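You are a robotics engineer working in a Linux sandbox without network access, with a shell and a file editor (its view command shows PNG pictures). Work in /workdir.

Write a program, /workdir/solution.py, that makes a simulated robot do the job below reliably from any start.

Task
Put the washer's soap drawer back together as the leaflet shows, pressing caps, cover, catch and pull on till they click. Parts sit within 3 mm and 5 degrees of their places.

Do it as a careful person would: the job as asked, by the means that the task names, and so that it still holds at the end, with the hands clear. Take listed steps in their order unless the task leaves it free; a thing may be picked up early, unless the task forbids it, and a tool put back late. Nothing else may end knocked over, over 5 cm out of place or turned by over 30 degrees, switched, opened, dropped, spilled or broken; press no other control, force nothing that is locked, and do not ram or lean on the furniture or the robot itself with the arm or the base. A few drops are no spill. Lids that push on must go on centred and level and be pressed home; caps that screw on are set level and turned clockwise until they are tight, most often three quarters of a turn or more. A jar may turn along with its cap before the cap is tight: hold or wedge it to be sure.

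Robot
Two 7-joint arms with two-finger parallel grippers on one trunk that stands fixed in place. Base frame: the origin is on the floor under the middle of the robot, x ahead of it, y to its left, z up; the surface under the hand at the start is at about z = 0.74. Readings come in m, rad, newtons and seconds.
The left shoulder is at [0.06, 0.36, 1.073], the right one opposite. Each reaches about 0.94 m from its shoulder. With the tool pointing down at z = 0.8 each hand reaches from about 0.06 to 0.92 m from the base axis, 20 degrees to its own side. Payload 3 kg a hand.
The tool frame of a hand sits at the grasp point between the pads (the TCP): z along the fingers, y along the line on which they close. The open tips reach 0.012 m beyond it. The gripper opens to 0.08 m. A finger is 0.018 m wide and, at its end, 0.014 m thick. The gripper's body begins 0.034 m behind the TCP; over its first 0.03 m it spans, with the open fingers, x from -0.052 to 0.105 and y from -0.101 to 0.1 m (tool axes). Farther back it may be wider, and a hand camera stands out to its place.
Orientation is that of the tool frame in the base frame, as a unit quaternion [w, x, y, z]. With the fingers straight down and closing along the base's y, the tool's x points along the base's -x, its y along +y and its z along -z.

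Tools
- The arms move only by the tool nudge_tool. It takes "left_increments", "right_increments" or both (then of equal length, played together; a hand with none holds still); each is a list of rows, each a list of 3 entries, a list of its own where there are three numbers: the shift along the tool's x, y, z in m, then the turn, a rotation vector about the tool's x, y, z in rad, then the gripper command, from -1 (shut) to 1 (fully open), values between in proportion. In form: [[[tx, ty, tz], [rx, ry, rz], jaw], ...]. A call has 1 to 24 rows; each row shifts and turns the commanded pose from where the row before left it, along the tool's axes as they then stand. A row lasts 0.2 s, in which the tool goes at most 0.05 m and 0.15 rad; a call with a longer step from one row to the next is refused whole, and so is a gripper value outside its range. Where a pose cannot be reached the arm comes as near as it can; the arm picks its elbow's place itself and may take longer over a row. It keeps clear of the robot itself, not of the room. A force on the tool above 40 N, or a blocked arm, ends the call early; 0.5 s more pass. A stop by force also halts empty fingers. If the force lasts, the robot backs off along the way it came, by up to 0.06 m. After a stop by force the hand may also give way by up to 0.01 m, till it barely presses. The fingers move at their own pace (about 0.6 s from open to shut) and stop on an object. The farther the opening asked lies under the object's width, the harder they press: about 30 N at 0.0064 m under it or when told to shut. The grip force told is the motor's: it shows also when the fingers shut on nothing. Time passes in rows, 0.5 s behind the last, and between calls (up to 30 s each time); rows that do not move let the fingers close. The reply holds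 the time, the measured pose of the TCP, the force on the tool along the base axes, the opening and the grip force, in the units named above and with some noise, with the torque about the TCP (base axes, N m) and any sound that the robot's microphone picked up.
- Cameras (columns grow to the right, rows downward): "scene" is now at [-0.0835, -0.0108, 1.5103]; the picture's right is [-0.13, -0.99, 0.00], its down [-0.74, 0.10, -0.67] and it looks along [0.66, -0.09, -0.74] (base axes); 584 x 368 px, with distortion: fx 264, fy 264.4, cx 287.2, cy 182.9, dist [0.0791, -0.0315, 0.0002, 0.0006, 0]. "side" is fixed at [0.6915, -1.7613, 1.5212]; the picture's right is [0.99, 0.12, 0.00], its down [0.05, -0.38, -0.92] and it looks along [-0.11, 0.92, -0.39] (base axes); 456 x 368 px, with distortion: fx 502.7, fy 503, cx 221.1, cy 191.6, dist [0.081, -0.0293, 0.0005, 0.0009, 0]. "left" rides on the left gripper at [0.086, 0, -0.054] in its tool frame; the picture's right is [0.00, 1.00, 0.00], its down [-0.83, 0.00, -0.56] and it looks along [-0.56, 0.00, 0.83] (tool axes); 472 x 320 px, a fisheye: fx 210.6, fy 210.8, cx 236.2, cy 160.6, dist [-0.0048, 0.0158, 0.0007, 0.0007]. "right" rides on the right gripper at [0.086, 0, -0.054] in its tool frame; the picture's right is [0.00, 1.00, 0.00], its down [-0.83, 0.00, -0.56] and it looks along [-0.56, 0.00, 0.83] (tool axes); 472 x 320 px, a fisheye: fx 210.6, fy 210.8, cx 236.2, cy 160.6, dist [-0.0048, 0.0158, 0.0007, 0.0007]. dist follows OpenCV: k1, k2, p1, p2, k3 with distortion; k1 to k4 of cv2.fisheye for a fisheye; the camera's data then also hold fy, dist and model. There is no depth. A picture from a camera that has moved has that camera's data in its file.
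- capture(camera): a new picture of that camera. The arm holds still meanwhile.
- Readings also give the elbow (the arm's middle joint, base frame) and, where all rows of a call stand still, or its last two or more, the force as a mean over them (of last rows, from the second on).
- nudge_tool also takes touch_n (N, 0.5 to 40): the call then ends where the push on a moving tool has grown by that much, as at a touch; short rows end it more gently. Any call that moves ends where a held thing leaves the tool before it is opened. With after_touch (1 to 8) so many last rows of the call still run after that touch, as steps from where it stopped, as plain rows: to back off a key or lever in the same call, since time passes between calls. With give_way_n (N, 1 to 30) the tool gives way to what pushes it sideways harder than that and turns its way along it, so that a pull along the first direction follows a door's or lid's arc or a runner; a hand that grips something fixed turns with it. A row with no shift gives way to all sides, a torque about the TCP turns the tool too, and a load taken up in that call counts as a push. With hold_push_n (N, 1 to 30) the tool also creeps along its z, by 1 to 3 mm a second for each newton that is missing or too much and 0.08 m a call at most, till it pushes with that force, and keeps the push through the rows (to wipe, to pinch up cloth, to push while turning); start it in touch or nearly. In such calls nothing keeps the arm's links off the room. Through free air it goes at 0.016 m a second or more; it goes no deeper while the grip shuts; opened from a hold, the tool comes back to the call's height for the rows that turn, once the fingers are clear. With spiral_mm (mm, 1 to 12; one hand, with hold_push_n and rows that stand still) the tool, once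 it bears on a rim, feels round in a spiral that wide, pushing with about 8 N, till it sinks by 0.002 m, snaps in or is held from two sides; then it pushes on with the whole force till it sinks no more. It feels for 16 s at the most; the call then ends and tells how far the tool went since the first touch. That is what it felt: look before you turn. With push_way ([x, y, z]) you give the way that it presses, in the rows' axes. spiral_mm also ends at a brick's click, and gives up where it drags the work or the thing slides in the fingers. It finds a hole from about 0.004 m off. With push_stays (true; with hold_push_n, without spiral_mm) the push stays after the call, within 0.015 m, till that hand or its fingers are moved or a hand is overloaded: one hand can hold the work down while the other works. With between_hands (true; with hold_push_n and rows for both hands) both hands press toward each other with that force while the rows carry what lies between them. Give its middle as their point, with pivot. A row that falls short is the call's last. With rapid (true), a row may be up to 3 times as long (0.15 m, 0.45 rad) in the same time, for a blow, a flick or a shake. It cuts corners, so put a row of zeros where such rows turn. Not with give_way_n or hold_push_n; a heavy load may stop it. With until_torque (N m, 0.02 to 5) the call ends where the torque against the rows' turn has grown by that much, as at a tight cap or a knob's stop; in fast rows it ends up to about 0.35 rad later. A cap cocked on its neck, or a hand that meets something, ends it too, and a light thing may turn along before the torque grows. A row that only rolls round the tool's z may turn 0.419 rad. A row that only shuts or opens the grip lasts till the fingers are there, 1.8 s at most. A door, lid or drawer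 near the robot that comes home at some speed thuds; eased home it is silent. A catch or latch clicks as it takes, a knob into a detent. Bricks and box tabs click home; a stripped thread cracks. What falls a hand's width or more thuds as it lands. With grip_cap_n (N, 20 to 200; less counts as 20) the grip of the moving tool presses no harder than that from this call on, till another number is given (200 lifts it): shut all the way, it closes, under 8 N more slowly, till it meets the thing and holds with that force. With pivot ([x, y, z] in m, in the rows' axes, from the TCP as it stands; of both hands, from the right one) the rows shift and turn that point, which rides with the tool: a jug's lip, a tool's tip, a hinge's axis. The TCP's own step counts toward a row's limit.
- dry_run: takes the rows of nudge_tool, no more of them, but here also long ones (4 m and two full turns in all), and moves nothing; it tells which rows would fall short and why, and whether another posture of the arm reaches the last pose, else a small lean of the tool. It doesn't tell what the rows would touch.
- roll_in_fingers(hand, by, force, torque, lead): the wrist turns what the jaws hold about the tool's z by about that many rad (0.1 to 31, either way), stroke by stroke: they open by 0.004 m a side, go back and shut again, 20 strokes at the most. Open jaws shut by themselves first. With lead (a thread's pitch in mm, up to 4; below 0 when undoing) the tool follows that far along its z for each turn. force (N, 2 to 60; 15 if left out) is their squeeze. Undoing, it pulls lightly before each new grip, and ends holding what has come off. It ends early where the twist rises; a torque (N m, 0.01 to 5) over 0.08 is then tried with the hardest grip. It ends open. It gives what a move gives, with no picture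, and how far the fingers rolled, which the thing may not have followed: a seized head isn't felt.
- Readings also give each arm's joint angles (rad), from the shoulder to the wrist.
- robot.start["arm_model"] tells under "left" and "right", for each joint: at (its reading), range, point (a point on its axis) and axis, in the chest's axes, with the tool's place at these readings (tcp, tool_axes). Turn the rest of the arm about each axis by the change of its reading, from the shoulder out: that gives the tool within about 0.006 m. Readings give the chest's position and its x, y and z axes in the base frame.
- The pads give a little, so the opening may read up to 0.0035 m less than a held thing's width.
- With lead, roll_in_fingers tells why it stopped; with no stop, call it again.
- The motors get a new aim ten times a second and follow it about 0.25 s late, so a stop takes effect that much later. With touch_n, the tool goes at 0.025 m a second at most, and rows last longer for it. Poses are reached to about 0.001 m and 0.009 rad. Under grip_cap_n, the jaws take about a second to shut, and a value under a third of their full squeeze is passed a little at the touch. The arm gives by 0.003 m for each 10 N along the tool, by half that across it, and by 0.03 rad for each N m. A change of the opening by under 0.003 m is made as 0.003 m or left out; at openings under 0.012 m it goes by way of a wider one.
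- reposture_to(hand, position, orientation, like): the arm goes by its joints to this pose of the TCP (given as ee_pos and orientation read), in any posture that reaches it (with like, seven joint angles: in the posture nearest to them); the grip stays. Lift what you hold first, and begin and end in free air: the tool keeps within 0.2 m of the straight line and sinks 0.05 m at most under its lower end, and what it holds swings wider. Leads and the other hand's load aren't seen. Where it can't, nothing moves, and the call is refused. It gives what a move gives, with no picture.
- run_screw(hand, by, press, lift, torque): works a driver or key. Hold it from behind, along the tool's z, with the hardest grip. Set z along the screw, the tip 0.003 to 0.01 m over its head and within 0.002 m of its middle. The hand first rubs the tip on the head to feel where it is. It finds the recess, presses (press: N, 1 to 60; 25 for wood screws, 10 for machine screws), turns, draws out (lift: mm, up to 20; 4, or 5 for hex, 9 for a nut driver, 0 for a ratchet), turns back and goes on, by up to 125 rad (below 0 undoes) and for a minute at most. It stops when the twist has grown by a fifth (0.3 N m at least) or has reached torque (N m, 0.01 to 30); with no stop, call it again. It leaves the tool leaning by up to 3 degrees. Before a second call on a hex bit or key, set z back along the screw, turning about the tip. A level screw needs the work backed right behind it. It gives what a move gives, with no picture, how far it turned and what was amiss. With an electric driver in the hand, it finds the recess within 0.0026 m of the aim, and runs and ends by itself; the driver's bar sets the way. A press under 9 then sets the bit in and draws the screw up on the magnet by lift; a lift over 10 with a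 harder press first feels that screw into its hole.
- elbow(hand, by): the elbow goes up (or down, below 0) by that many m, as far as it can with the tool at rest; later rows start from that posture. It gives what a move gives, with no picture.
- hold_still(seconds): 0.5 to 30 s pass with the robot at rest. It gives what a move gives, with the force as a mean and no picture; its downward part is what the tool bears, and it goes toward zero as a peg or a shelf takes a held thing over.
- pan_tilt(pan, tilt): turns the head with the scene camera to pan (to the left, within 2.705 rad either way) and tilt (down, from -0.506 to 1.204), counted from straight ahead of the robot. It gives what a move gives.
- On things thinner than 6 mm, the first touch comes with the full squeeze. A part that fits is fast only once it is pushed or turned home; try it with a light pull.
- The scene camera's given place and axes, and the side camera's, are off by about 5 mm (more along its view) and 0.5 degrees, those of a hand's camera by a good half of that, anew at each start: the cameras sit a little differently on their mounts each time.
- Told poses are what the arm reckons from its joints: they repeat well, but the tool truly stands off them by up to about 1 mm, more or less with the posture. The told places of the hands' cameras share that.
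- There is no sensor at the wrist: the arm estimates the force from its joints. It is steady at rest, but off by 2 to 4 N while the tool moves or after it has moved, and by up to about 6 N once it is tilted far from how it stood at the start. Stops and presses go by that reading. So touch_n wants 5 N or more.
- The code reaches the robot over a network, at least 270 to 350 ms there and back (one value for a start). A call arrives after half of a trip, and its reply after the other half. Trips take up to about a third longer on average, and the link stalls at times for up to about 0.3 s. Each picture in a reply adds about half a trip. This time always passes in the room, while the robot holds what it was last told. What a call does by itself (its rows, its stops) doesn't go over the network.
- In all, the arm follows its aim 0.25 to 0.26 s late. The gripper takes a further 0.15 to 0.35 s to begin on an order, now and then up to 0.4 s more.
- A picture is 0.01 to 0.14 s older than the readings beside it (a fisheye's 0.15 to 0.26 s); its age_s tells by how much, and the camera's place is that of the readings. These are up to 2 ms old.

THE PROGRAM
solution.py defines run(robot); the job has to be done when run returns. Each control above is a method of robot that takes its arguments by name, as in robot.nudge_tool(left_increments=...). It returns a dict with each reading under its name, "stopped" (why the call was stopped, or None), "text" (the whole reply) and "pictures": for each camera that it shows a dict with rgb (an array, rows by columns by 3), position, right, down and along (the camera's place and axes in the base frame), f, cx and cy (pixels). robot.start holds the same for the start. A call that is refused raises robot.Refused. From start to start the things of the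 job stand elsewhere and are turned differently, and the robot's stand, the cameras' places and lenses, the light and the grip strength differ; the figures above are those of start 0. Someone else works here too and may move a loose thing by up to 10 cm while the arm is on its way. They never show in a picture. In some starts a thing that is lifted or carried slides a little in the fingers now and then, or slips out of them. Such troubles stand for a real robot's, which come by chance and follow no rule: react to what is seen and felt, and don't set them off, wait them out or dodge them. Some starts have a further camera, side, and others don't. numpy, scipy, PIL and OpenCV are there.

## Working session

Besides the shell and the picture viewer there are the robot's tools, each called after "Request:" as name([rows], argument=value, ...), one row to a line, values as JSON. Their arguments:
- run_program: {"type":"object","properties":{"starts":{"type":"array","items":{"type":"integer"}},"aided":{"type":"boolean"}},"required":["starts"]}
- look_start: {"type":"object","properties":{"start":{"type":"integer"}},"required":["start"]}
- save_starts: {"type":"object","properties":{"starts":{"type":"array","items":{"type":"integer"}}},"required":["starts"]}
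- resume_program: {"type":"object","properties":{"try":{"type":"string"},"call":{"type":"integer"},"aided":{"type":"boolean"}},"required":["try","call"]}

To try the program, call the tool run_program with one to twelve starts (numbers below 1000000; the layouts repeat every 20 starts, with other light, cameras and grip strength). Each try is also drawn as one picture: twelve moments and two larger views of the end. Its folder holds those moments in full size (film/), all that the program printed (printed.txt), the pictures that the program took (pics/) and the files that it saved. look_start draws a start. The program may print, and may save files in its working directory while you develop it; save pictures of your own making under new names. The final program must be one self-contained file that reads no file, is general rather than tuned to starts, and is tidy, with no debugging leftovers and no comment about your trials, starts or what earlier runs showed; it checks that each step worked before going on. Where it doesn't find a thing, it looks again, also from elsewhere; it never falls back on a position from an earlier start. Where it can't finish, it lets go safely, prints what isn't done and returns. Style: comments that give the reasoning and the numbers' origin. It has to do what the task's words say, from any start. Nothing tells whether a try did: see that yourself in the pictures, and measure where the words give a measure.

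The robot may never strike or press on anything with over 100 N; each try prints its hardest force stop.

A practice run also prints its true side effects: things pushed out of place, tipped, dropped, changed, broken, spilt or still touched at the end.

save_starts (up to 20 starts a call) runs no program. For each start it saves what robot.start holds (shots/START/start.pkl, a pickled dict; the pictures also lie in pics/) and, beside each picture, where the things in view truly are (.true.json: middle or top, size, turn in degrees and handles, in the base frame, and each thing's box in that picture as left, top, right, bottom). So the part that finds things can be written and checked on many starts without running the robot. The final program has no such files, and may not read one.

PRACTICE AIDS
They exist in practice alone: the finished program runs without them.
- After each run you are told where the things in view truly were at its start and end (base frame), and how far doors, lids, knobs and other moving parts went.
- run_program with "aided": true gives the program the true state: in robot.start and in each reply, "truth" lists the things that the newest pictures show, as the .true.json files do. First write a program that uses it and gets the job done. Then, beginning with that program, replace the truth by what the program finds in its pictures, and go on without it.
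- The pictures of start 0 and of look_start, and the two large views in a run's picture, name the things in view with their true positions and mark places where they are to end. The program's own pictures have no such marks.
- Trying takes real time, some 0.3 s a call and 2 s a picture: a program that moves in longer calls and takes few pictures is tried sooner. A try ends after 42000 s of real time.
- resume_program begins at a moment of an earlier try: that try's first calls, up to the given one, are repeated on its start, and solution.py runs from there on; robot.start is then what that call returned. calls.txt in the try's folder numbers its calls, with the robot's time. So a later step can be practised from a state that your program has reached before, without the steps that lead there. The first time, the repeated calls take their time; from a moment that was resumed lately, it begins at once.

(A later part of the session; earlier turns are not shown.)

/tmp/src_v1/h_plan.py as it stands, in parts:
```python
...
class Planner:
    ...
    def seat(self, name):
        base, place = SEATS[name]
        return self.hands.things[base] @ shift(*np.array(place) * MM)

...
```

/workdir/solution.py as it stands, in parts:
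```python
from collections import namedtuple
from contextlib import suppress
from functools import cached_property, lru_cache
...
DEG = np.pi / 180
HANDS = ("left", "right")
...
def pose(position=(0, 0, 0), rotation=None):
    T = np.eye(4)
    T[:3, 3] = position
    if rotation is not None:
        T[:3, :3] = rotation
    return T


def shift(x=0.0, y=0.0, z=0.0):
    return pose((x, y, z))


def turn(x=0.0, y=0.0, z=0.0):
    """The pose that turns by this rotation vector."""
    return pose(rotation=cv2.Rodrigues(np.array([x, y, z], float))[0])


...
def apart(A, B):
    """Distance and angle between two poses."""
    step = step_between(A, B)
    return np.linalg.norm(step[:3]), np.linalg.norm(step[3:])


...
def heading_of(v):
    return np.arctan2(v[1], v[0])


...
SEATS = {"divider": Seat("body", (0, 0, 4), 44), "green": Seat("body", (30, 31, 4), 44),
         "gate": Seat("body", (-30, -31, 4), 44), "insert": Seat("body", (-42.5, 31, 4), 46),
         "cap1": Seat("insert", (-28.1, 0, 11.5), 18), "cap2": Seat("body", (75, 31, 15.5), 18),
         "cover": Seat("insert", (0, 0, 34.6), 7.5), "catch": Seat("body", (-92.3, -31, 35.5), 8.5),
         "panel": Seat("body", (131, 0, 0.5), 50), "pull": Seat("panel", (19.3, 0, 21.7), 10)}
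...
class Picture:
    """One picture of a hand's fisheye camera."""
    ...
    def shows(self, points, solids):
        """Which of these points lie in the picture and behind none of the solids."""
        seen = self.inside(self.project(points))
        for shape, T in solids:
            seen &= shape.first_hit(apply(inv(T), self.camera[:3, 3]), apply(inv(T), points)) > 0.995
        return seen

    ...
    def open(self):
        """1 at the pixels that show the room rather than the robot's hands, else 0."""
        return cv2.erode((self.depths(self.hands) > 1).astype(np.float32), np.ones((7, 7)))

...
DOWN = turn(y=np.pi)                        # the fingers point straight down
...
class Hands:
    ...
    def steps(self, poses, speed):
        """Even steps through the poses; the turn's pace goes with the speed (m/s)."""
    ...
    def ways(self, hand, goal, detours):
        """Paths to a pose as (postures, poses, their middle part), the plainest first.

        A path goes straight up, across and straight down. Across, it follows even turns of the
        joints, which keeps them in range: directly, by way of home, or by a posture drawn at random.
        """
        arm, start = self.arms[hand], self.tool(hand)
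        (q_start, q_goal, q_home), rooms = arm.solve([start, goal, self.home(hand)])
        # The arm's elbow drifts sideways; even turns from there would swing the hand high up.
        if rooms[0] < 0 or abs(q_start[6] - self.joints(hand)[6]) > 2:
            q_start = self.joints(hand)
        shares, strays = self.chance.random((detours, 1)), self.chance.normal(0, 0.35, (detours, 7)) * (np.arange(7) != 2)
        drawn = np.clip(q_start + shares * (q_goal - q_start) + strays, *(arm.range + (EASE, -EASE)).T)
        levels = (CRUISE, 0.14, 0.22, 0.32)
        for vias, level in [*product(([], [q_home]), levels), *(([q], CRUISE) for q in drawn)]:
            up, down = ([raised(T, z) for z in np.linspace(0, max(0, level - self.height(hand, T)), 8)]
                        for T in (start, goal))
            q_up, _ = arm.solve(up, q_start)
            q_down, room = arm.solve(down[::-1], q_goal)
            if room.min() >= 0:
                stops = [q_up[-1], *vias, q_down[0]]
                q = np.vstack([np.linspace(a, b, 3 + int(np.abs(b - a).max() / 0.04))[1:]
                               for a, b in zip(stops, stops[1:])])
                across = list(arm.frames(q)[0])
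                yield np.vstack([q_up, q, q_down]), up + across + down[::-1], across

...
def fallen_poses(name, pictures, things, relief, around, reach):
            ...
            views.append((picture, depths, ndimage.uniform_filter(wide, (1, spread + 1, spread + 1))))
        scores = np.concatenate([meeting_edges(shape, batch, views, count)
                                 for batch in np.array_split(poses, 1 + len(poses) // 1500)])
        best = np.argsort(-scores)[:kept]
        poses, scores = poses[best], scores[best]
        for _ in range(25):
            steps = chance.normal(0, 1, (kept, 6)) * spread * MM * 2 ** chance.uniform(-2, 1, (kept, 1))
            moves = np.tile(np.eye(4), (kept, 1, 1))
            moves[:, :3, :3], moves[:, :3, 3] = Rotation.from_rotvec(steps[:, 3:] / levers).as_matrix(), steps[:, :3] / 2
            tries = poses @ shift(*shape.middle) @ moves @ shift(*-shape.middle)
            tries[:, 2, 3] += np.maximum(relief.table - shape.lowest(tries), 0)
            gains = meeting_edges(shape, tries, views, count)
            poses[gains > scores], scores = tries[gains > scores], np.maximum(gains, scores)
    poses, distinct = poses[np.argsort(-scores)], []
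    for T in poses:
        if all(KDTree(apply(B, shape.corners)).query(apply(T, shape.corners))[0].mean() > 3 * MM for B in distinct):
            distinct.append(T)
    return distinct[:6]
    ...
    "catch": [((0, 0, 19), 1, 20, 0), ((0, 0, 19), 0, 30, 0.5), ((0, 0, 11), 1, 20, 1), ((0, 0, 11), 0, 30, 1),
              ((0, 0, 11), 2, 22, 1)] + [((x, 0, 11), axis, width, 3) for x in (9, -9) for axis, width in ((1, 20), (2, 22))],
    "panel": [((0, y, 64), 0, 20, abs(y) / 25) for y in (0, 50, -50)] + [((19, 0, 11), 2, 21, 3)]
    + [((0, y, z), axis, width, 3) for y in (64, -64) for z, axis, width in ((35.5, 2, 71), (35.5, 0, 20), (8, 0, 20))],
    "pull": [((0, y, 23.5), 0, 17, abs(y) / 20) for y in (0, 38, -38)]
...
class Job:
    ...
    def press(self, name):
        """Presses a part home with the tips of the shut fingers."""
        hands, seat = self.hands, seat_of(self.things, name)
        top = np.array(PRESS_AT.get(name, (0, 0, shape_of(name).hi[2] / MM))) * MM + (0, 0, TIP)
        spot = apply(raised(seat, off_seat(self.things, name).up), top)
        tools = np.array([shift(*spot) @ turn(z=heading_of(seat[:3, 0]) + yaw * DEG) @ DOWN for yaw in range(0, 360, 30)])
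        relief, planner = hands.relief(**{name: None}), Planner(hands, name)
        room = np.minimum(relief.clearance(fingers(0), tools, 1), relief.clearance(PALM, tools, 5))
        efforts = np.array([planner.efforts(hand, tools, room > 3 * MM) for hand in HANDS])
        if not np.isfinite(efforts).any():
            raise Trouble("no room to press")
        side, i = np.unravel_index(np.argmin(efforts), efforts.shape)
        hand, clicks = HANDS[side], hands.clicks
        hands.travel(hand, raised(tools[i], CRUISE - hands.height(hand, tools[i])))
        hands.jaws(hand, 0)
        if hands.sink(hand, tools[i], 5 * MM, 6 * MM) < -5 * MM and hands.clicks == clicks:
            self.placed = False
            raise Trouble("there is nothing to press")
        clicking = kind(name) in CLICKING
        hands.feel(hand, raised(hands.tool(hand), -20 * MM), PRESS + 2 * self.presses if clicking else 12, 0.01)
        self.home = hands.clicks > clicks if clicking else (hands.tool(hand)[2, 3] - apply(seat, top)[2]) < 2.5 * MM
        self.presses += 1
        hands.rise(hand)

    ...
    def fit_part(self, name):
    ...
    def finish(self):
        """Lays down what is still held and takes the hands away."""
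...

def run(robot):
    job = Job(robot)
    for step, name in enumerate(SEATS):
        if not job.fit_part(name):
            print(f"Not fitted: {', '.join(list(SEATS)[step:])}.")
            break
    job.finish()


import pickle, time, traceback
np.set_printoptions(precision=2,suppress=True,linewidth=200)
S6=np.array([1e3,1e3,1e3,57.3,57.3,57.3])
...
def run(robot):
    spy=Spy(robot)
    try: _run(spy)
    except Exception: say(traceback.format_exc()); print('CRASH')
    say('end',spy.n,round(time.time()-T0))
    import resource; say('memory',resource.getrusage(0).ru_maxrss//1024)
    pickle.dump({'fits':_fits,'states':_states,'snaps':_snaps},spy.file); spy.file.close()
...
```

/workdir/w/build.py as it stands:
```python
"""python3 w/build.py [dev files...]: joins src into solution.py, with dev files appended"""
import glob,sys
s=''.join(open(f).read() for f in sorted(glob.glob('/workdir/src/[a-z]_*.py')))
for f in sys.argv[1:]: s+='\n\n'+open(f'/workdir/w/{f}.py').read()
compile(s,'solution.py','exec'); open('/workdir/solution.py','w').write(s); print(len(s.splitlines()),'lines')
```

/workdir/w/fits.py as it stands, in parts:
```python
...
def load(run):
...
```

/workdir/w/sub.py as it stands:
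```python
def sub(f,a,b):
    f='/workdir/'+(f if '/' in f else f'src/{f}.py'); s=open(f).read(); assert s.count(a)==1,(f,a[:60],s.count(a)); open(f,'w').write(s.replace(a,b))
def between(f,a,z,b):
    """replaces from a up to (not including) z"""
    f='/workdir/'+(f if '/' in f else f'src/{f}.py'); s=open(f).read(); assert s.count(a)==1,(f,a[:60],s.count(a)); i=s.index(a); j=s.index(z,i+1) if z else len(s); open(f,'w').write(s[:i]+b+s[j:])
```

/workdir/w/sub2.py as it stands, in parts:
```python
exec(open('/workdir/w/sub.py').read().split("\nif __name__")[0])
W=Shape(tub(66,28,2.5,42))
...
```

```bash
cd /workdir; cat src/i_look.py; awk 'length>120 {print FILENAME": "FNR": "length}' src/*.py; python3 -m pyflakes --version
```

```text
# ----------------------------------------------------------------------------
# Looking: where the things are, and how a part lies in the fingers.
# ----------------------------------------------------------------------------

# How far a pose may be off: along x, y and z in mm, then round them in degrees.
FLAT = (15, 15, 1.5, 0.2, 0.2, 10)
LOOSE = (15, 15, 4, 3, 3, 10)
FREE = (15, 15, 15, 20, 20, 20)
KNOWN = (3, 3, 0.6, 0.6, 0.6, 3)
LEVEL = (4, 4, 0.4, 0.04, 0.04, 3)          # the body stands flat on the table
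SEATED = (1.5, 1.5, 0.1, 0.05, 0.05, 0.5)
IN_HAND = (4, 0.5, 4, 0.7, 6, 0.7)          # between the pads a part slides and swings, no more

TABLE = ((0.25, -0.8), (0.98, 0.8))         # the part of the table that the hands can reach
LEAFLET_AT = 1.15                           # how far ahead the leaflet may stand
MOVED = 0.12                                # how far someone may have moved a thing, and a bit
# Shares of a thing's edges. A dim part between the fingers shows a good third of them, a part in the
# body over half, and one that lies in the open 0.7 and more.
DIM, SEEN, SURE, PLAIN = 0.25, 0.42, 0.55, 0.68

# Large things come first, so that they account for their edges before the small ones are sought.
SEARCH_ORDER = ("leaflet", "body", "rack", "panel", "insert", "cover", "green", "gate", "catch",
                "cap1", "cap2", "divider", "pull")

# From where the cameras survey the table, 0.3 m over it: the views overlap by more than half.
OUTLOOKS = {"left": ((0.42, 0.44), (0.65, 0.44), (0.65, 0.15), (0.42, 0.15)),
            "right": ((0.42, -0.48), (0.65, -0.48), (0.65, -0.16), (0.42, -0.16))}

# A pose that pictures speak for: the share of its edges that they show, and how much edge that is.
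Sighting = namedtuple("Sighting", "merit amount T")
NOTHING = Sighting(0, 0, None)


def best_of(sightings):
    """The share counts most. But a tub fits the outline of one upside down too, and shows more."""
    return max(sightings, key=lambda sighting: sighting.merit ** 3 * sighting.amount, default=NOTHING)


def among(name, T, poses):
    return any(np.linalg.norm(middle_of(name, T) - middle_of(name, B)) < 0.03 for B in poses)


class Eyes:
    """Keeps the poses of the things up to date."""

    def __init__(self, hands):
        self.hands, self.things = hands, hands.things
        self.fitted = {}                    # poses in the body's frame of the parts that are in it
        self.facing = None                  # which way the body points, once that is certain
        self.missed = {}                    # for a part, the poses at which a close look did not find it
        self.surveys = 0

    @property
    def aside(self):
        """0, 1 and -1 by turns: after each survey the things are looked at from other places."""
        return (-1, 0, 1)[self.surveys % 3]

    def with_parts(self, name, T):
        return {name: T, **{part: T @ place for part, place in self.fitted.items() if name == "body"}}

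    def note(self, name, T):
        self.things.update(self.with_parts(name, T))

    def fit_in(self, name):
        """Notes a part as fitted. It sits level on its seat, but with some play to the sides."""
        seat = seat_of(self.things, name)
        twin = min(self.things[name] @ twins(name), key=lambda twin: apart(twin, seat)[1])
        self.fitted[name] = inv(self.things["body"]) @ nudged(seat, step_between(seat, twin) * [1, 1, 0, 0, 0, 1])
        self.note("body", self.things["body"])

    # -- reading pictures ------------------------------------------------------

    def fit(self, guesses, pictures, **how):
        things, names = dict(self.things), [guess.name for guess in guesses]
        for guess in guesses:
            things.update(self.with_parts(guess.name, guess.T))
        adjust(guesses, pictures, [solids_of({**things, **p.loads}, names) + p.hands for p in pictures], **how)

    def judge(self, name, T, pictures, spread=FLAT, wary=True):
        """Fits a thing, starting at T, to the four nearest pictures.

        A freer pose always fits a little better, so it has to fit clearly better. To the wary, an
        edge that another thing accounts for is no evidence.
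        """
        middle, corners = middle_of(name, T), apply(T, shape_of(name).corners)
        near = [(np.linalg.norm(p.camera[:3, 3] - middle), i) for i, p in enumerate(pictures)]
        near = sorted([(far, i) for far, i in near if pictures[i].inside(pictures[i].project(middle))]
                      or [(far, i) for far, i in near if pictures[i].inside(pictures[i].project(corners)).any()])[:4]
        if not near:
            return NOTHING
        guess, pictures = Guess(name, T, spread), [pictures[i] for _, i in near]
        self.fit([guess], pictures, reaches=(3, 2, 2, 2) if spread is KNOWN else (10, 7, 5, 3, 2, 2),
                 slack=[0.6] * len(near))
        others = {n: B for n, B in self.things.items() if n not in self.with_parts(name, T)}
        found, sought = 0, 15
        for picture, (edge_marks, weights) in zip(pictures, guess.edges):
            own = ~picture.claimed(edge_marks, others if wary else {})
            found, sought = found + weights[own].sum(), sought + np.where(own, 1, 0.3).sum()
        merit = found / sought + socket_evidence(name, guess.T, pictures, solids_of(others))
        merit += {KNOWN: 0.04, FLAT: 0, LOOSE: -0.04, FREE: -0.05}[spread]
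        return Sighting(merit, np.mean(guess.sought * [far for far, _ in near]), guess.T)

    def search(self, name, pictures, area, count, enough, shunned=()):
        """Tries the ways in which a thing may lie on the table or stand in the rack, the usual first."""
        relief = self.hands.relief(**dict.fromkeys(self.with_parts(name, np.eye(4))))
        racked = [shift(z=SHAPES["rack"].hi[2])] if name in ("green", "gate") else []
        best = NOTHING
        for rest in racked + rests(kind(name)):
            tries = proposals(name, raised(rest, self.hands.table), pictures, area, relief, count)
            tries = [T for T in tries if not among(name, T, shunned)]
            if name == "body" and self.facing is not None:
                tries = [T for T in tries if T[:3, 0] @ self.facing > 0]
            best = best_of([best] + [self.judge(name, T, pictures) for T in tries])
            if best.merit > enough:
                break
        if best.T is None:
            return best
        # An edge is easily taken for its neighbour, so the fit is tried from 7 mm to each side too.
        ways = [way for way in np.r_[best.T.T[:3, :3], -best.T.T[:3, :3]] if abs(way[2]) < 0.7]
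        return best_of([best] + [self.judge(name, shift(*7 * MM * way) @ best.T, pictures) for way in ways])

    def recheck(self, name, T, pictures, wary=True):
        """The best fit near a pose."""
        spreads = (KNOWN, FLAT, LOOSE) if name in SEATS else (FLAT,)
        return best_of(self.judge(name, T, pictures, spread, wary) for spread in spreads if T is not None)

    def recognise(self, names, pictures):
        """Finds these things in the pictures: where they were last, or else anywhere on the table."""
        lost = []
        for name in names:
            sighting = self.recheck(name, self.things.get(name), pictures)
            if sighting.merit > SURE:
                self.note(name, sighting.T)
            else:
                lost.append((name, sighting))
                self.things.pop(name, None)
        for name, sighting in lost:
            area = TABLE if name in SEATS else (TABLE[0], (LEAFLET_AT, TABLE[1][1]))
            sighting = best_of([sighting, self.search(name, pictures, area, 4, SURE, self.missed.get(name, ()))])
            if sighting.merit > SEEN:
                self.note(name, sighting.T)

    def nearby(self, name, pictures, enough):
        """Seeks a thing where it is thought to be, then on the table as far off as it may be moved."""
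        best = self.recheck(name, self.things[name], pictures)
        if best.merit < enough:
            middle = middle_of(name, self.things[name])[:2]
            found = self.search(name, pictures, (middle - MOVED, middle + MOVED), 2, np.inf)
            best = best_of([best, found, self.recheck(name, found.T, pictures)])
        return best

    def turned(self, name, T, pictures):
        """The best fit of a part in the same place as at T, but turned another way."""
        return best_of(self.judge(name, T @ likeness, pictures, FREE) for likeness in likenesses(name))

    def fallen(self, name, pictures):
        """Seeks a part in any pose."""
        others = {n: T for n, T in self.things.items() if n != name}
        poses = fallen_poses(name, pictures, others, self.hands.relief(**{name: None}),
                             middle_of(name, self.things[name]), MOVED)
        return best_of(best_of([self.judge(name, T, pictures, FREE), self.turned(name, T, pictures)]) for T in poses)

    def miss(self, name, why):
        """Gives up a part's pose. Where it is not, no survey is to find it again."""
        if name in SEATS:
            T, missed = self.things.pop(name), self.missed.setdefault(name, [])
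            missed += [T] * (not among(name, T, missed))
        raise Trouble(why)

    def accept(self, name, sighting):
        if sighting.merit < SEEN:
            self.miss(name, f"the {kind(name)} is not where it was")
        self.note(name, sighting.T)

    def levelled(self, T):
        return shift(*T[:2, 3], self.hands.table) @ turn(z=heading_of(T[:3, 0]))

    def settled(self, name, T):
        """A part neither hovers nor sinks in: it is set onto what it all but touches."""
        shape = shape_of(name)
        gaps = self.hands.relief(**{name: None}).clearance(shape, T[None], 0)[0], shape.lowest(T) - self.hands.table
        return raised(T, -next((height for height in gaps if abs(height) < 3 * MM), 0))

    def fit_body(self, T, pictures, slack):
        """Fits the body from several starts near T: its rim's edges, 2.5 mm apart, are easily confused."""
        level, fits = self.levelled(T), []
        for x, y in ((0, 0), (3, 0), (-3, 0), (0, 3), (0, -3)):
            body = Guess("body", level @ shift(x * MM, y * MM), LEVEL)
            self.fit([body], pictures, reaches=(5, 3, 2, 2), slack=slack)
            fits.append((body.support - 3 * apart(body.T, level)[0], body, [picture.slip for picture in pictures]))
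        _, body, slips = max(fits, key=lambda fit: fit[0])
        for picture, slip in zip(pictures, slips):
            picture.slip = slip
        return body

    def locate_body(self, pictures):
        """Brings the body's pose up to date, if the pictures should show more than a corner of it."""
        slack = [0.6] * len(pictures)
        fits = [self.fit_body(self.things["body"], pictures, slack)]
        if fits[0].sought.sum() < 120:
            return
        if fits[0].support < PLAIN:
            elsewhere = self.nearby("body", pictures, np.inf).T
            fits += [] if elsewhere is None else [self.fit_body(elsewhere, pictures, slack)]
        self.accept("body", best_of(Sighting(fit.support, fit.sought.sum(), fit.T) for fit in fits))

    def in_fingers(self, hand, pictures, slack=None):
        """Finds how a part lies in the fingers; it may have slid or swung since it was taken."""
        load, tool, tries = self.hands.held[hand], self.hands.tool(hand), []
        was = tool @ inv(squared(load.grip, load.grasp))
        slides = [(0, 0, 0), (0, 6, 0), (6, 0, 0), (-6, 0, 0), (0, 12, 0)]
        for x, z, swing in slides + [(0, z, swing) for swing in (8, -8, 16, -16, 28, -28) for z in (0, 7)]:
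            slide = shift(x * MM, 0, PAD + z * MM) @ turn(y=swing * DEG) @ shift(z=-PAD)
            guess = Guess(load.name, tool @ slide @ inv(tool) @ was, IN_HAND, tool)
            self.fit([guess], pictures, reaches=(10, 7, 5, 3, 2, 2), slack=slack)
            # Between like fits the nearer one wins: each 10 mm cost 0.03.
            tries.append(Sighting(guess.support - 3 * farthest(load.name, guess.T, was), 1, guess.T))
            if best_of(tries).merit > SURE and len(tries) >= len(slides):
                break
        if best_of(tries).merit < DIM:
            raise Trouble(f"the {kind(load.name)} is not seen in the fingers")
        self.hands.held[hand] = load._replace(grasp=inv(best_of(tries).T) @ tool)

    def relate(self, hand, base, pictures):
        """Fits the part in a hand, the body and the part's base in it, all in the same pictures.

        The second camera rides on the other arm, so its place is 2 mm in doubt until the body fixes it.
        """
        hands, tool = self.hands, self.hands.tool(hand)
        body = self.fit_body(self.things["body"], pictures, slack=(0.2, 2))
        self.note("body", body.T)
        pictures[-1].settle()
        self.in_fingers(hand, pictures)
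        load = hands.held[hand]
        guesses = [Guess(load.name, tool @ inv(load.grasp), IN_HAND, tool), Guess("body", body.T, LEVEL)]
        guesses += [Guess(base, self.things[base], SEATED)] * (base != "body")
        self.fit(guesses, pictures, reaches=(5, 3, 2, 2), slack=(0.2, 1))
        if guesses[1].support < SEEN:
            raise Trouble("the body is not where it was")
        for guess in guesses[1:]:
            self.note(guess.name, guess.T)
        hands.held[hand] = load._replace(grasp=inv(guesses[0].T) @ tool)

    # -- going to look ---------------------------------------------------------

    def views(self, hand, name, T, dislike, slopes, distance, screens, asides=(0,)):
        """Free poses from which a hand's camera sees a thing, as (cost, pose, posture), the best first.

        dislike gives the cost of each heading. The lens is wide, so the thing may lie aside.
        """
        hands, shape = self.hands, shape_of(name)
        target, points = apply(T, shape.middle), apply(T, shape.skin[::max(1, len(shape.skin) // 50)])
        options = np.array([(heading, slope * DEG, far, aside * DEG) for heading in np.arange(-180, 180, 15) * DEG
                            for slope in slopes for far in distance + np.array([0, 0.05, 0.1]) for aside in asides])
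        tools = np.array([viewpoint(target, *option) for option in options])
        postures, rooms = hands.arms[hand].solve(tools)
        costs = (dislike(options[:, 0]) + np.abs(options[:, 1] - slopes[0] * DEG) + 8 * options[:, 2]
                 + 0.6 * np.abs(options[:, 3]) + 0.1 * np.abs(postures[:, 6] - hands.joints(hand)[6])
                 + 2 * np.maximum(0, 0.3 - rooms))
        good = np.flatnonzero((rooms > EASE) & (hands.link_room(hand, postures) > 25 * MM)
                              & (hands.clearance(hand, tools, 12) > 15 * MM))
        good = [i for i in good if hands.height(hand, tools[i]) > CRUISE - 10 * MM]
        for i in good:
            eye = (tools[i] @ LENS)[:3, 3]
            hidden = [solid.first_hit(apply(inv(B), eye), apply(inv(B), points)) < 0.99 for solid, B in screens]
            costs[i] += 3 * np.any(hidden, 0).mean()
        return [(costs[i], tools[i], postures[i]) for i in sorted(good, key=lambda i: costs[i])]

    def look(self, name, dislike, slopes, distance, sides=HANDS):
        """A picture of a thing, by the hand that has the better view of it."""
        hands, T = self.hands, self.things[name]
        screens = solids_of(self.things, [name])
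        options = []
        for hand in sides:
            fetching = 0.5 * (apart(hands.tool(hand), hands.home(hand))[0] < 0.02)
            options += [(cost + fetching, hand, tool) for cost, tool, _ in
                        self.views(hand, name, T, dislike, slopes, distance, screens)[:5]]
        for _, hand, tool in sorted(options, key=lambda option: option[0]):
            hands.park(other(hand))
            poses = hands.clear_way(hand, tool)
            if poses:
                hands.follow(hand, poses)
                return hands.picture(hand)
        return self.miss(name, f"no view of the {kind(name)}")

    def watch(self, hand, name, T, dislike):
        """Brings a hand's camera to look at what the other hand holds; gives its way there, or None."""
        hands = self.hands
        others = hands.stance(other(hand))
        screens = solids_of(self.things) + others[1][:2]
        free = (tool for _, tool, q in self.views(hand, name, T, dislike, (30, 40, 22), 0.2, screens, (0, 30, -30))
                if hands.arm_room(hands.stance(hand, q, tool), others) >= FAR)
        for tool in islice(free, 25):
            poses = hands.clear_way(hand, tool)
            if poses:
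                hands.follow(hand, poses)
                return poses
        return None

    def inspect(self, name, placed):
        """Finds a part exactly, from two sides, or from four if it is not plain to see.

        One view is along its z: into the insert, and at a cap's end to tell which it is. A part
        in its seat shares many edges with its neighbours. False if it lay otherwise than expected.
        """
        T, far = self.things[name], 0.15 + 0.3 * shape_of(name).size
        along = heading_of(T[:3, 2] if abs(T[2, 2]) < 0.7 else T[:3, 0]) + 15 * DEG * self.aside
        shut = 4 * (name == "insert" and abs(T[2, 2]) < 0.7)            # against seeing only its bottom
        pictures = [self.look(name, lambda heading: 4 * np.sin(heading - along - quarter) ** 2
                              + shut * np.cos(heading - along), (50, 65), far) for quarter in (0, np.pi / 2)]
        seated = off_seat(self.things, name).near
        if gap(shape_of(name), T, SHAPES["body"], self.things["body"], 0.05) < 0.05:
            place = inv(self.things["body"]) @ T
            self.locate_body(pictures)          # it is light and may have slid, taking the part along
            self.things[name] = self.things["body"] @ place if seated else T
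        best = self.recheck(name, self.things[name], pictures, wary=False) if placed and seated else NOTHING
        if best.merit < PLAIN:
            best = best_of([best, self.nearby(name, pictures, SURE if seated else np.inf)])
        if best.merit < (SURE if seated else PLAIN):
            for first in [heading_of(picture.camera[:3, 2]) for picture in pictures]:
                pictures.append(self.look(name, lambda heading: np.cos(heading - first), (70, 85, 55), far))
            best = best_of([self.nearby(name, pictures, np.inf), self.fallen(name, pictures)])
        if best.T is not None and not seated:
            # Unless it stands upright, as is most likely, it is judged as freely as its rivals.
            rival = self.turned(name, best.T, pictures)
            if best_of([best if best.T[2, 2] > 0.99 else self.judge(name, best.T, pictures, FREE), rival]) is rival:
                best = rival
        self.accept(name, best)
        self.missed.pop(name, None)
        if not off_seat(self.things, name).near:
            self.note(name, self.settled(name, best.T))
        return among(name, T, [best.T]) and T[:3, 2] @ best.T[:3, 2] > 0.7

    def calibrate(self):
        """Finds how the cameras sit on the hands: from three sides, the body must be in one place.

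        The rim's two edges are easily confused, so the fit is begun from several places. Only its
        stubs and its rail tell the body's ends apart.
        """
        hands = self.hands
        for hand in HANDS:
            out = heading_of(self.things["body"][:3, 3] - hands.arms[hand].shoulder) + 20 * DEG * self.aside
            pictures = [self.look("body", lambda heading: np.abs(wrap(heading - out - side * DEG)), slopes, 0.2, [hand])
                        for side, slopes in ((-80, (60, 45)), (0, (85, 70, 55)), (80, (60, 45)))]
            self.accept("body", self.nearby("body", pictures, SURE))
            fits, level = [], self.levelled(self.things["body"])
            for half, way in product((0, np.pi), np.r_[np.zeros((1, 3)), np.eye(3), -np.eye(3)]):
                hands.mounts[hand] = shift(*way * MOUNT[:3])
                body = Guess("body", level @ turn(z=half), (15, 15, 0.3, 0.1, 0.1, 10))
                self.fit([body], pictures, reaches=(7, 5, 4, 3, 3, 2, 2), mount=hand)
                unlikely = 0.003 * np.sum((step_between(np.eye(4), hands.mounts[hand]) / MOUNT) ** 2)
                fits.append((body.support - unlikely, np.min(body.found / (body.sought + 1)) - unlikely,
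                             body.T, hands.mounts[hand]))
            _, worst, T, mount = max(fits, key=lambda fit: fit[0])
            hands.mounts[hand] = mount if worst > SURE else np.eye(4)
            if worst <= SURE:
                raise Trouble("the views of the body do not agree")
            self.note("body", T)
        self.facing = T[:3, 0]

    def survey(self):
        """Looks the whole table over, each time from other places, and finds all that is loose."""
        self.surveys += 1
        hands, pictures, aside = self.hands, [], self.aside
        for hand in HANDS:
            hands.park(other(hand))
            for x, y in OUTLOOKS[hand]:
                view = viewpoint(np.array([x, y - 0.08 * aside, hands.table + 0.3]), 25 * DEG * aside, 65 * DEG, 0)
                poses = hands.clear_way(hand, view)
                if poses:
                    hands.follow(hand, poses)
                    pictures.append(hands.picture(hand))
        self.recognise(SEARCH_ORDER[:2], pictures)
        if "body" not in self.things:
            raise Trouble("the body is nowhere to be seen")
        if self.facing is None:
            self.calibrate()
        self.recognise([name for name in SEARCH_ORDER[2:] if name not in self.fitted], pictures)
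src/f_move.py: 196: 122
src/g_find.py: 182: 121
src/h_plan.py: 24: 126
src/j_job.py: 207: 122
python3.13: No module named pyflakes
```

```bash
cd /workdir; cat > /tmp/e.py <<'EOF'
exec(open('/workdir/w/sub.py').read())
sub('a_geo','from collections import namedtuple\n','''"""Puts a washer's soap drawer back together, in the order that its leaflet shows.

Seeing. Each thing is modelled as a few prisms, and its pose is found by fitting the model's edges
to the pictures of the hands' cameras. The cameras' mounts are calibrated on the drawer's body.

Planning. For each part a grasp is sought that is free both where the part lies and at its seat.
Where there is none, the part is turned over on the table, handed over or drawn into the open first.

Fitting. The part is held over its seat while both cameras see it and the body together, so that
the errors of arms and cameras cancel. It is lowered by feel, let go, looked at, and pressed till it
clicks or is right down. Only then is the next part begun.

After any mishap (a slip, a stop, a thing that is not where it was) the hands rise, the cameras
look again, and the plan is made anew from what they show.
"""
from collections import namedtuple
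''')
between('j_job','def run(robot):',None,'''def run(robot):
    job = Job(robot)
    try:
        for name in SEATS:
            if not job.fit_part(name):
                break           # the later parts would shut this one out
    finally:
        left = [name for name in SEATS if name not in job.eyes.fitted]
        print(f"Not fitted: {', '.join(left)}." if left else "The drawer is together.")
        job.finish()
''')
sub('f_move','''        shares, strays = self.chance.random((detours, 1)), self.chance.normal(0, 0.35, (detours, 7)) * (np.arange(7) != 2)
''','''        shares = self.chance.random((detours, 1))
        strays = self.chance.normal(0, 0.35, (detours, 7)) * (np.arange(7) != 2)        # the elbow stays up
''')
sub('g_find','''            moves[:, :3, :3], moves[:, :3, 3] = Rotation.from_rotvec(steps[:, 3:] / levers).as_matrix(), steps[:, :3] / 2
''','''            moves[:, :3, :3] = Rotation.from_rotvec(steps[:, 3:] / levers).as_matrix()
            moves[:, :3, 3] = steps[:, :3] / 2
''')
sub('h_plan','''              ((0, 0, 11), 2, 22, 1)] + [((x, 0, 11), axis, width, 3) for x in (9, -9) for axis, width in ((1, 20), (2, 22))],
''','''              ((0, 0, 11), 2, 22, 1)]
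    + [((x, 0, 11), axis, width, 3) for x in (9, -9) for axis, width in ((1, 20), (2, 22))],
''')
sub('j_job','''        tools = np.array([shift(*spot) @ turn(z=heading_of(seat[:3, 0]) + yaw * DEG) @ DOWN for yaw in range(0, 360, 30)])
''','''        yaws = heading_of(seat[:3, 0]) + np.arange(0, 360, 30) * DEG
        tools = np.array([shift(*spot) @ turn(z=yaw) @ DOWN for yaw in yaws])
''')
sub('i_look','''        The rim's two edges are easily confused, so the fit is begun from several places. Only its
        stubs and its rail tell the body's ends apart.
''','''        The rim's two edges are easily confused, so the fit is begun from several places. Only its
        stubs and its rail tell the body's ends apart. Its height is the table's, which the task tells;
        that keeps it from being traded against the cameras' places along their view.
''')
EOF
python3 /tmp/e.py && python3 w/build.py && awk 'length>120 {print FILENAME": "FNR": "length}' src/*.py
cat > w/unused.py <<'EOF'
import ast,re,collections
s=open('/workdir/solution.py').read(); t=ast.parse(s)
defs=[]
for n in ast.walk(t):
    if isinstance(n,(ast.FunctionDef,ast.ClassDef)): defs.append(n.name)
    if isinstance(n,(ast.Import,ast.ImportFrom)): defs+= [a.asname or a.name for a in n.names]
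loads=collections.Counter()
for n in ast.walk(t):
    if isinstance(n,ast.Name) and isinstance(n.ctx,ast.Load): loads[n.id]+=1
    if isinstance(n,ast.Attribute) and isinstance(n.ctx,ast.Load): loads[n.attr]+=1
for n in t.body:
    if isinstance(n,ast.Assign):
        defs+=[m.id for x in n.targets for m in ast.walk(x) if isinstance(m,ast.Name)]
for n in ast.walk(t):
    if isinstance(n,ast.Attribute) and isinstance(n.ctx,ast.Store): defs.append(n.attr)
print('unused',sorted({d for d in defs if not loads[d] and not d.startswith('__')}))
for f in ast.walk(t):
    if isinstance(f,ast.FunctionDef):
        st={m.id for m in ast.walk(f) if isinstance(m,ast.Name) and isinstance(m.ctx,ast.Store)}|{a.arg for a in f.args.args}
        ld={m.id for m in ast.walk(f) if isinstance(m,ast.Name) and isinstance(m.ctx,ast.Load)}
        u=st-ld-{'_','self'}
        if u: print(f.name,u)
EOF
python3 w/unused.py; grep -n "truth\|open(\|pickle\|print(" solution.py
```

```text
2301 lines
unused ['run']
518:    def open(self):
1579:    def into_the_open(self, T):
2289:                print(f"The {hand} hand could not be put away.")
2300:        print(f"Not fitted: {', '.join(left)}." if left else "The drawer is together.")
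```

```bash
cd /workdir; cp -r src w/src_020; cp solution.py w/solution_020.py; cat > /tmp/c.py <<'EOF'
import pickle,glob,numpy as np
exec(open('/workdir/solution.py').read())
m=0
for f in sorted(glob.glob('/workdir/shots/*/start.pkl')):
    s=pickle.load(open(f,'rb'))
    for h in HANDS:
        w,*xyz=s[h+'_orientation']; T=pose(s[h+'_ee_pos'],Rotation.from_quat([*xyz,w]).as_matrix())
        p=Picture(s['pictures'][h],h,{h:np.eye(4)})
        m=np.maximum(m,apart(T,p.tool))
print(len(glob.glob('/workdir/shots/*/start.pkl')),m)
EOF
python3 /tmp/c.py; cat w/seated.py; df -h /workdir | tail -1; du -sh runs
```

```text
28 [0.00189602 0.00301482]
"""last truth of each part: height over its seat and tilt"""
exec(open('/workdir/w/rp2.py').read())
for d in sorted(glob.glob(f'runs/{sys.argv[1]}*/log.pkl')):
    D,calls,_=load(d.split('/')[1]); last={}
    for n,e in calls.items():
        for t in e['out'].get('truth',[]):
            if NAMES.get(t['name']) in ('pull','panel','cover','catch','insert','green','gate','divider','body'): last[NAMES[t['name']]]=t
    print(d.split('/')[1],*[f"{k}:{t['foot_top_z'][0]-0.74:.3f}/{t['tilt']}".replace('0.0','') for k,t in last.items()])
/dev/vda        252G  8.9G   73G  11% /
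7.4G	runs
```

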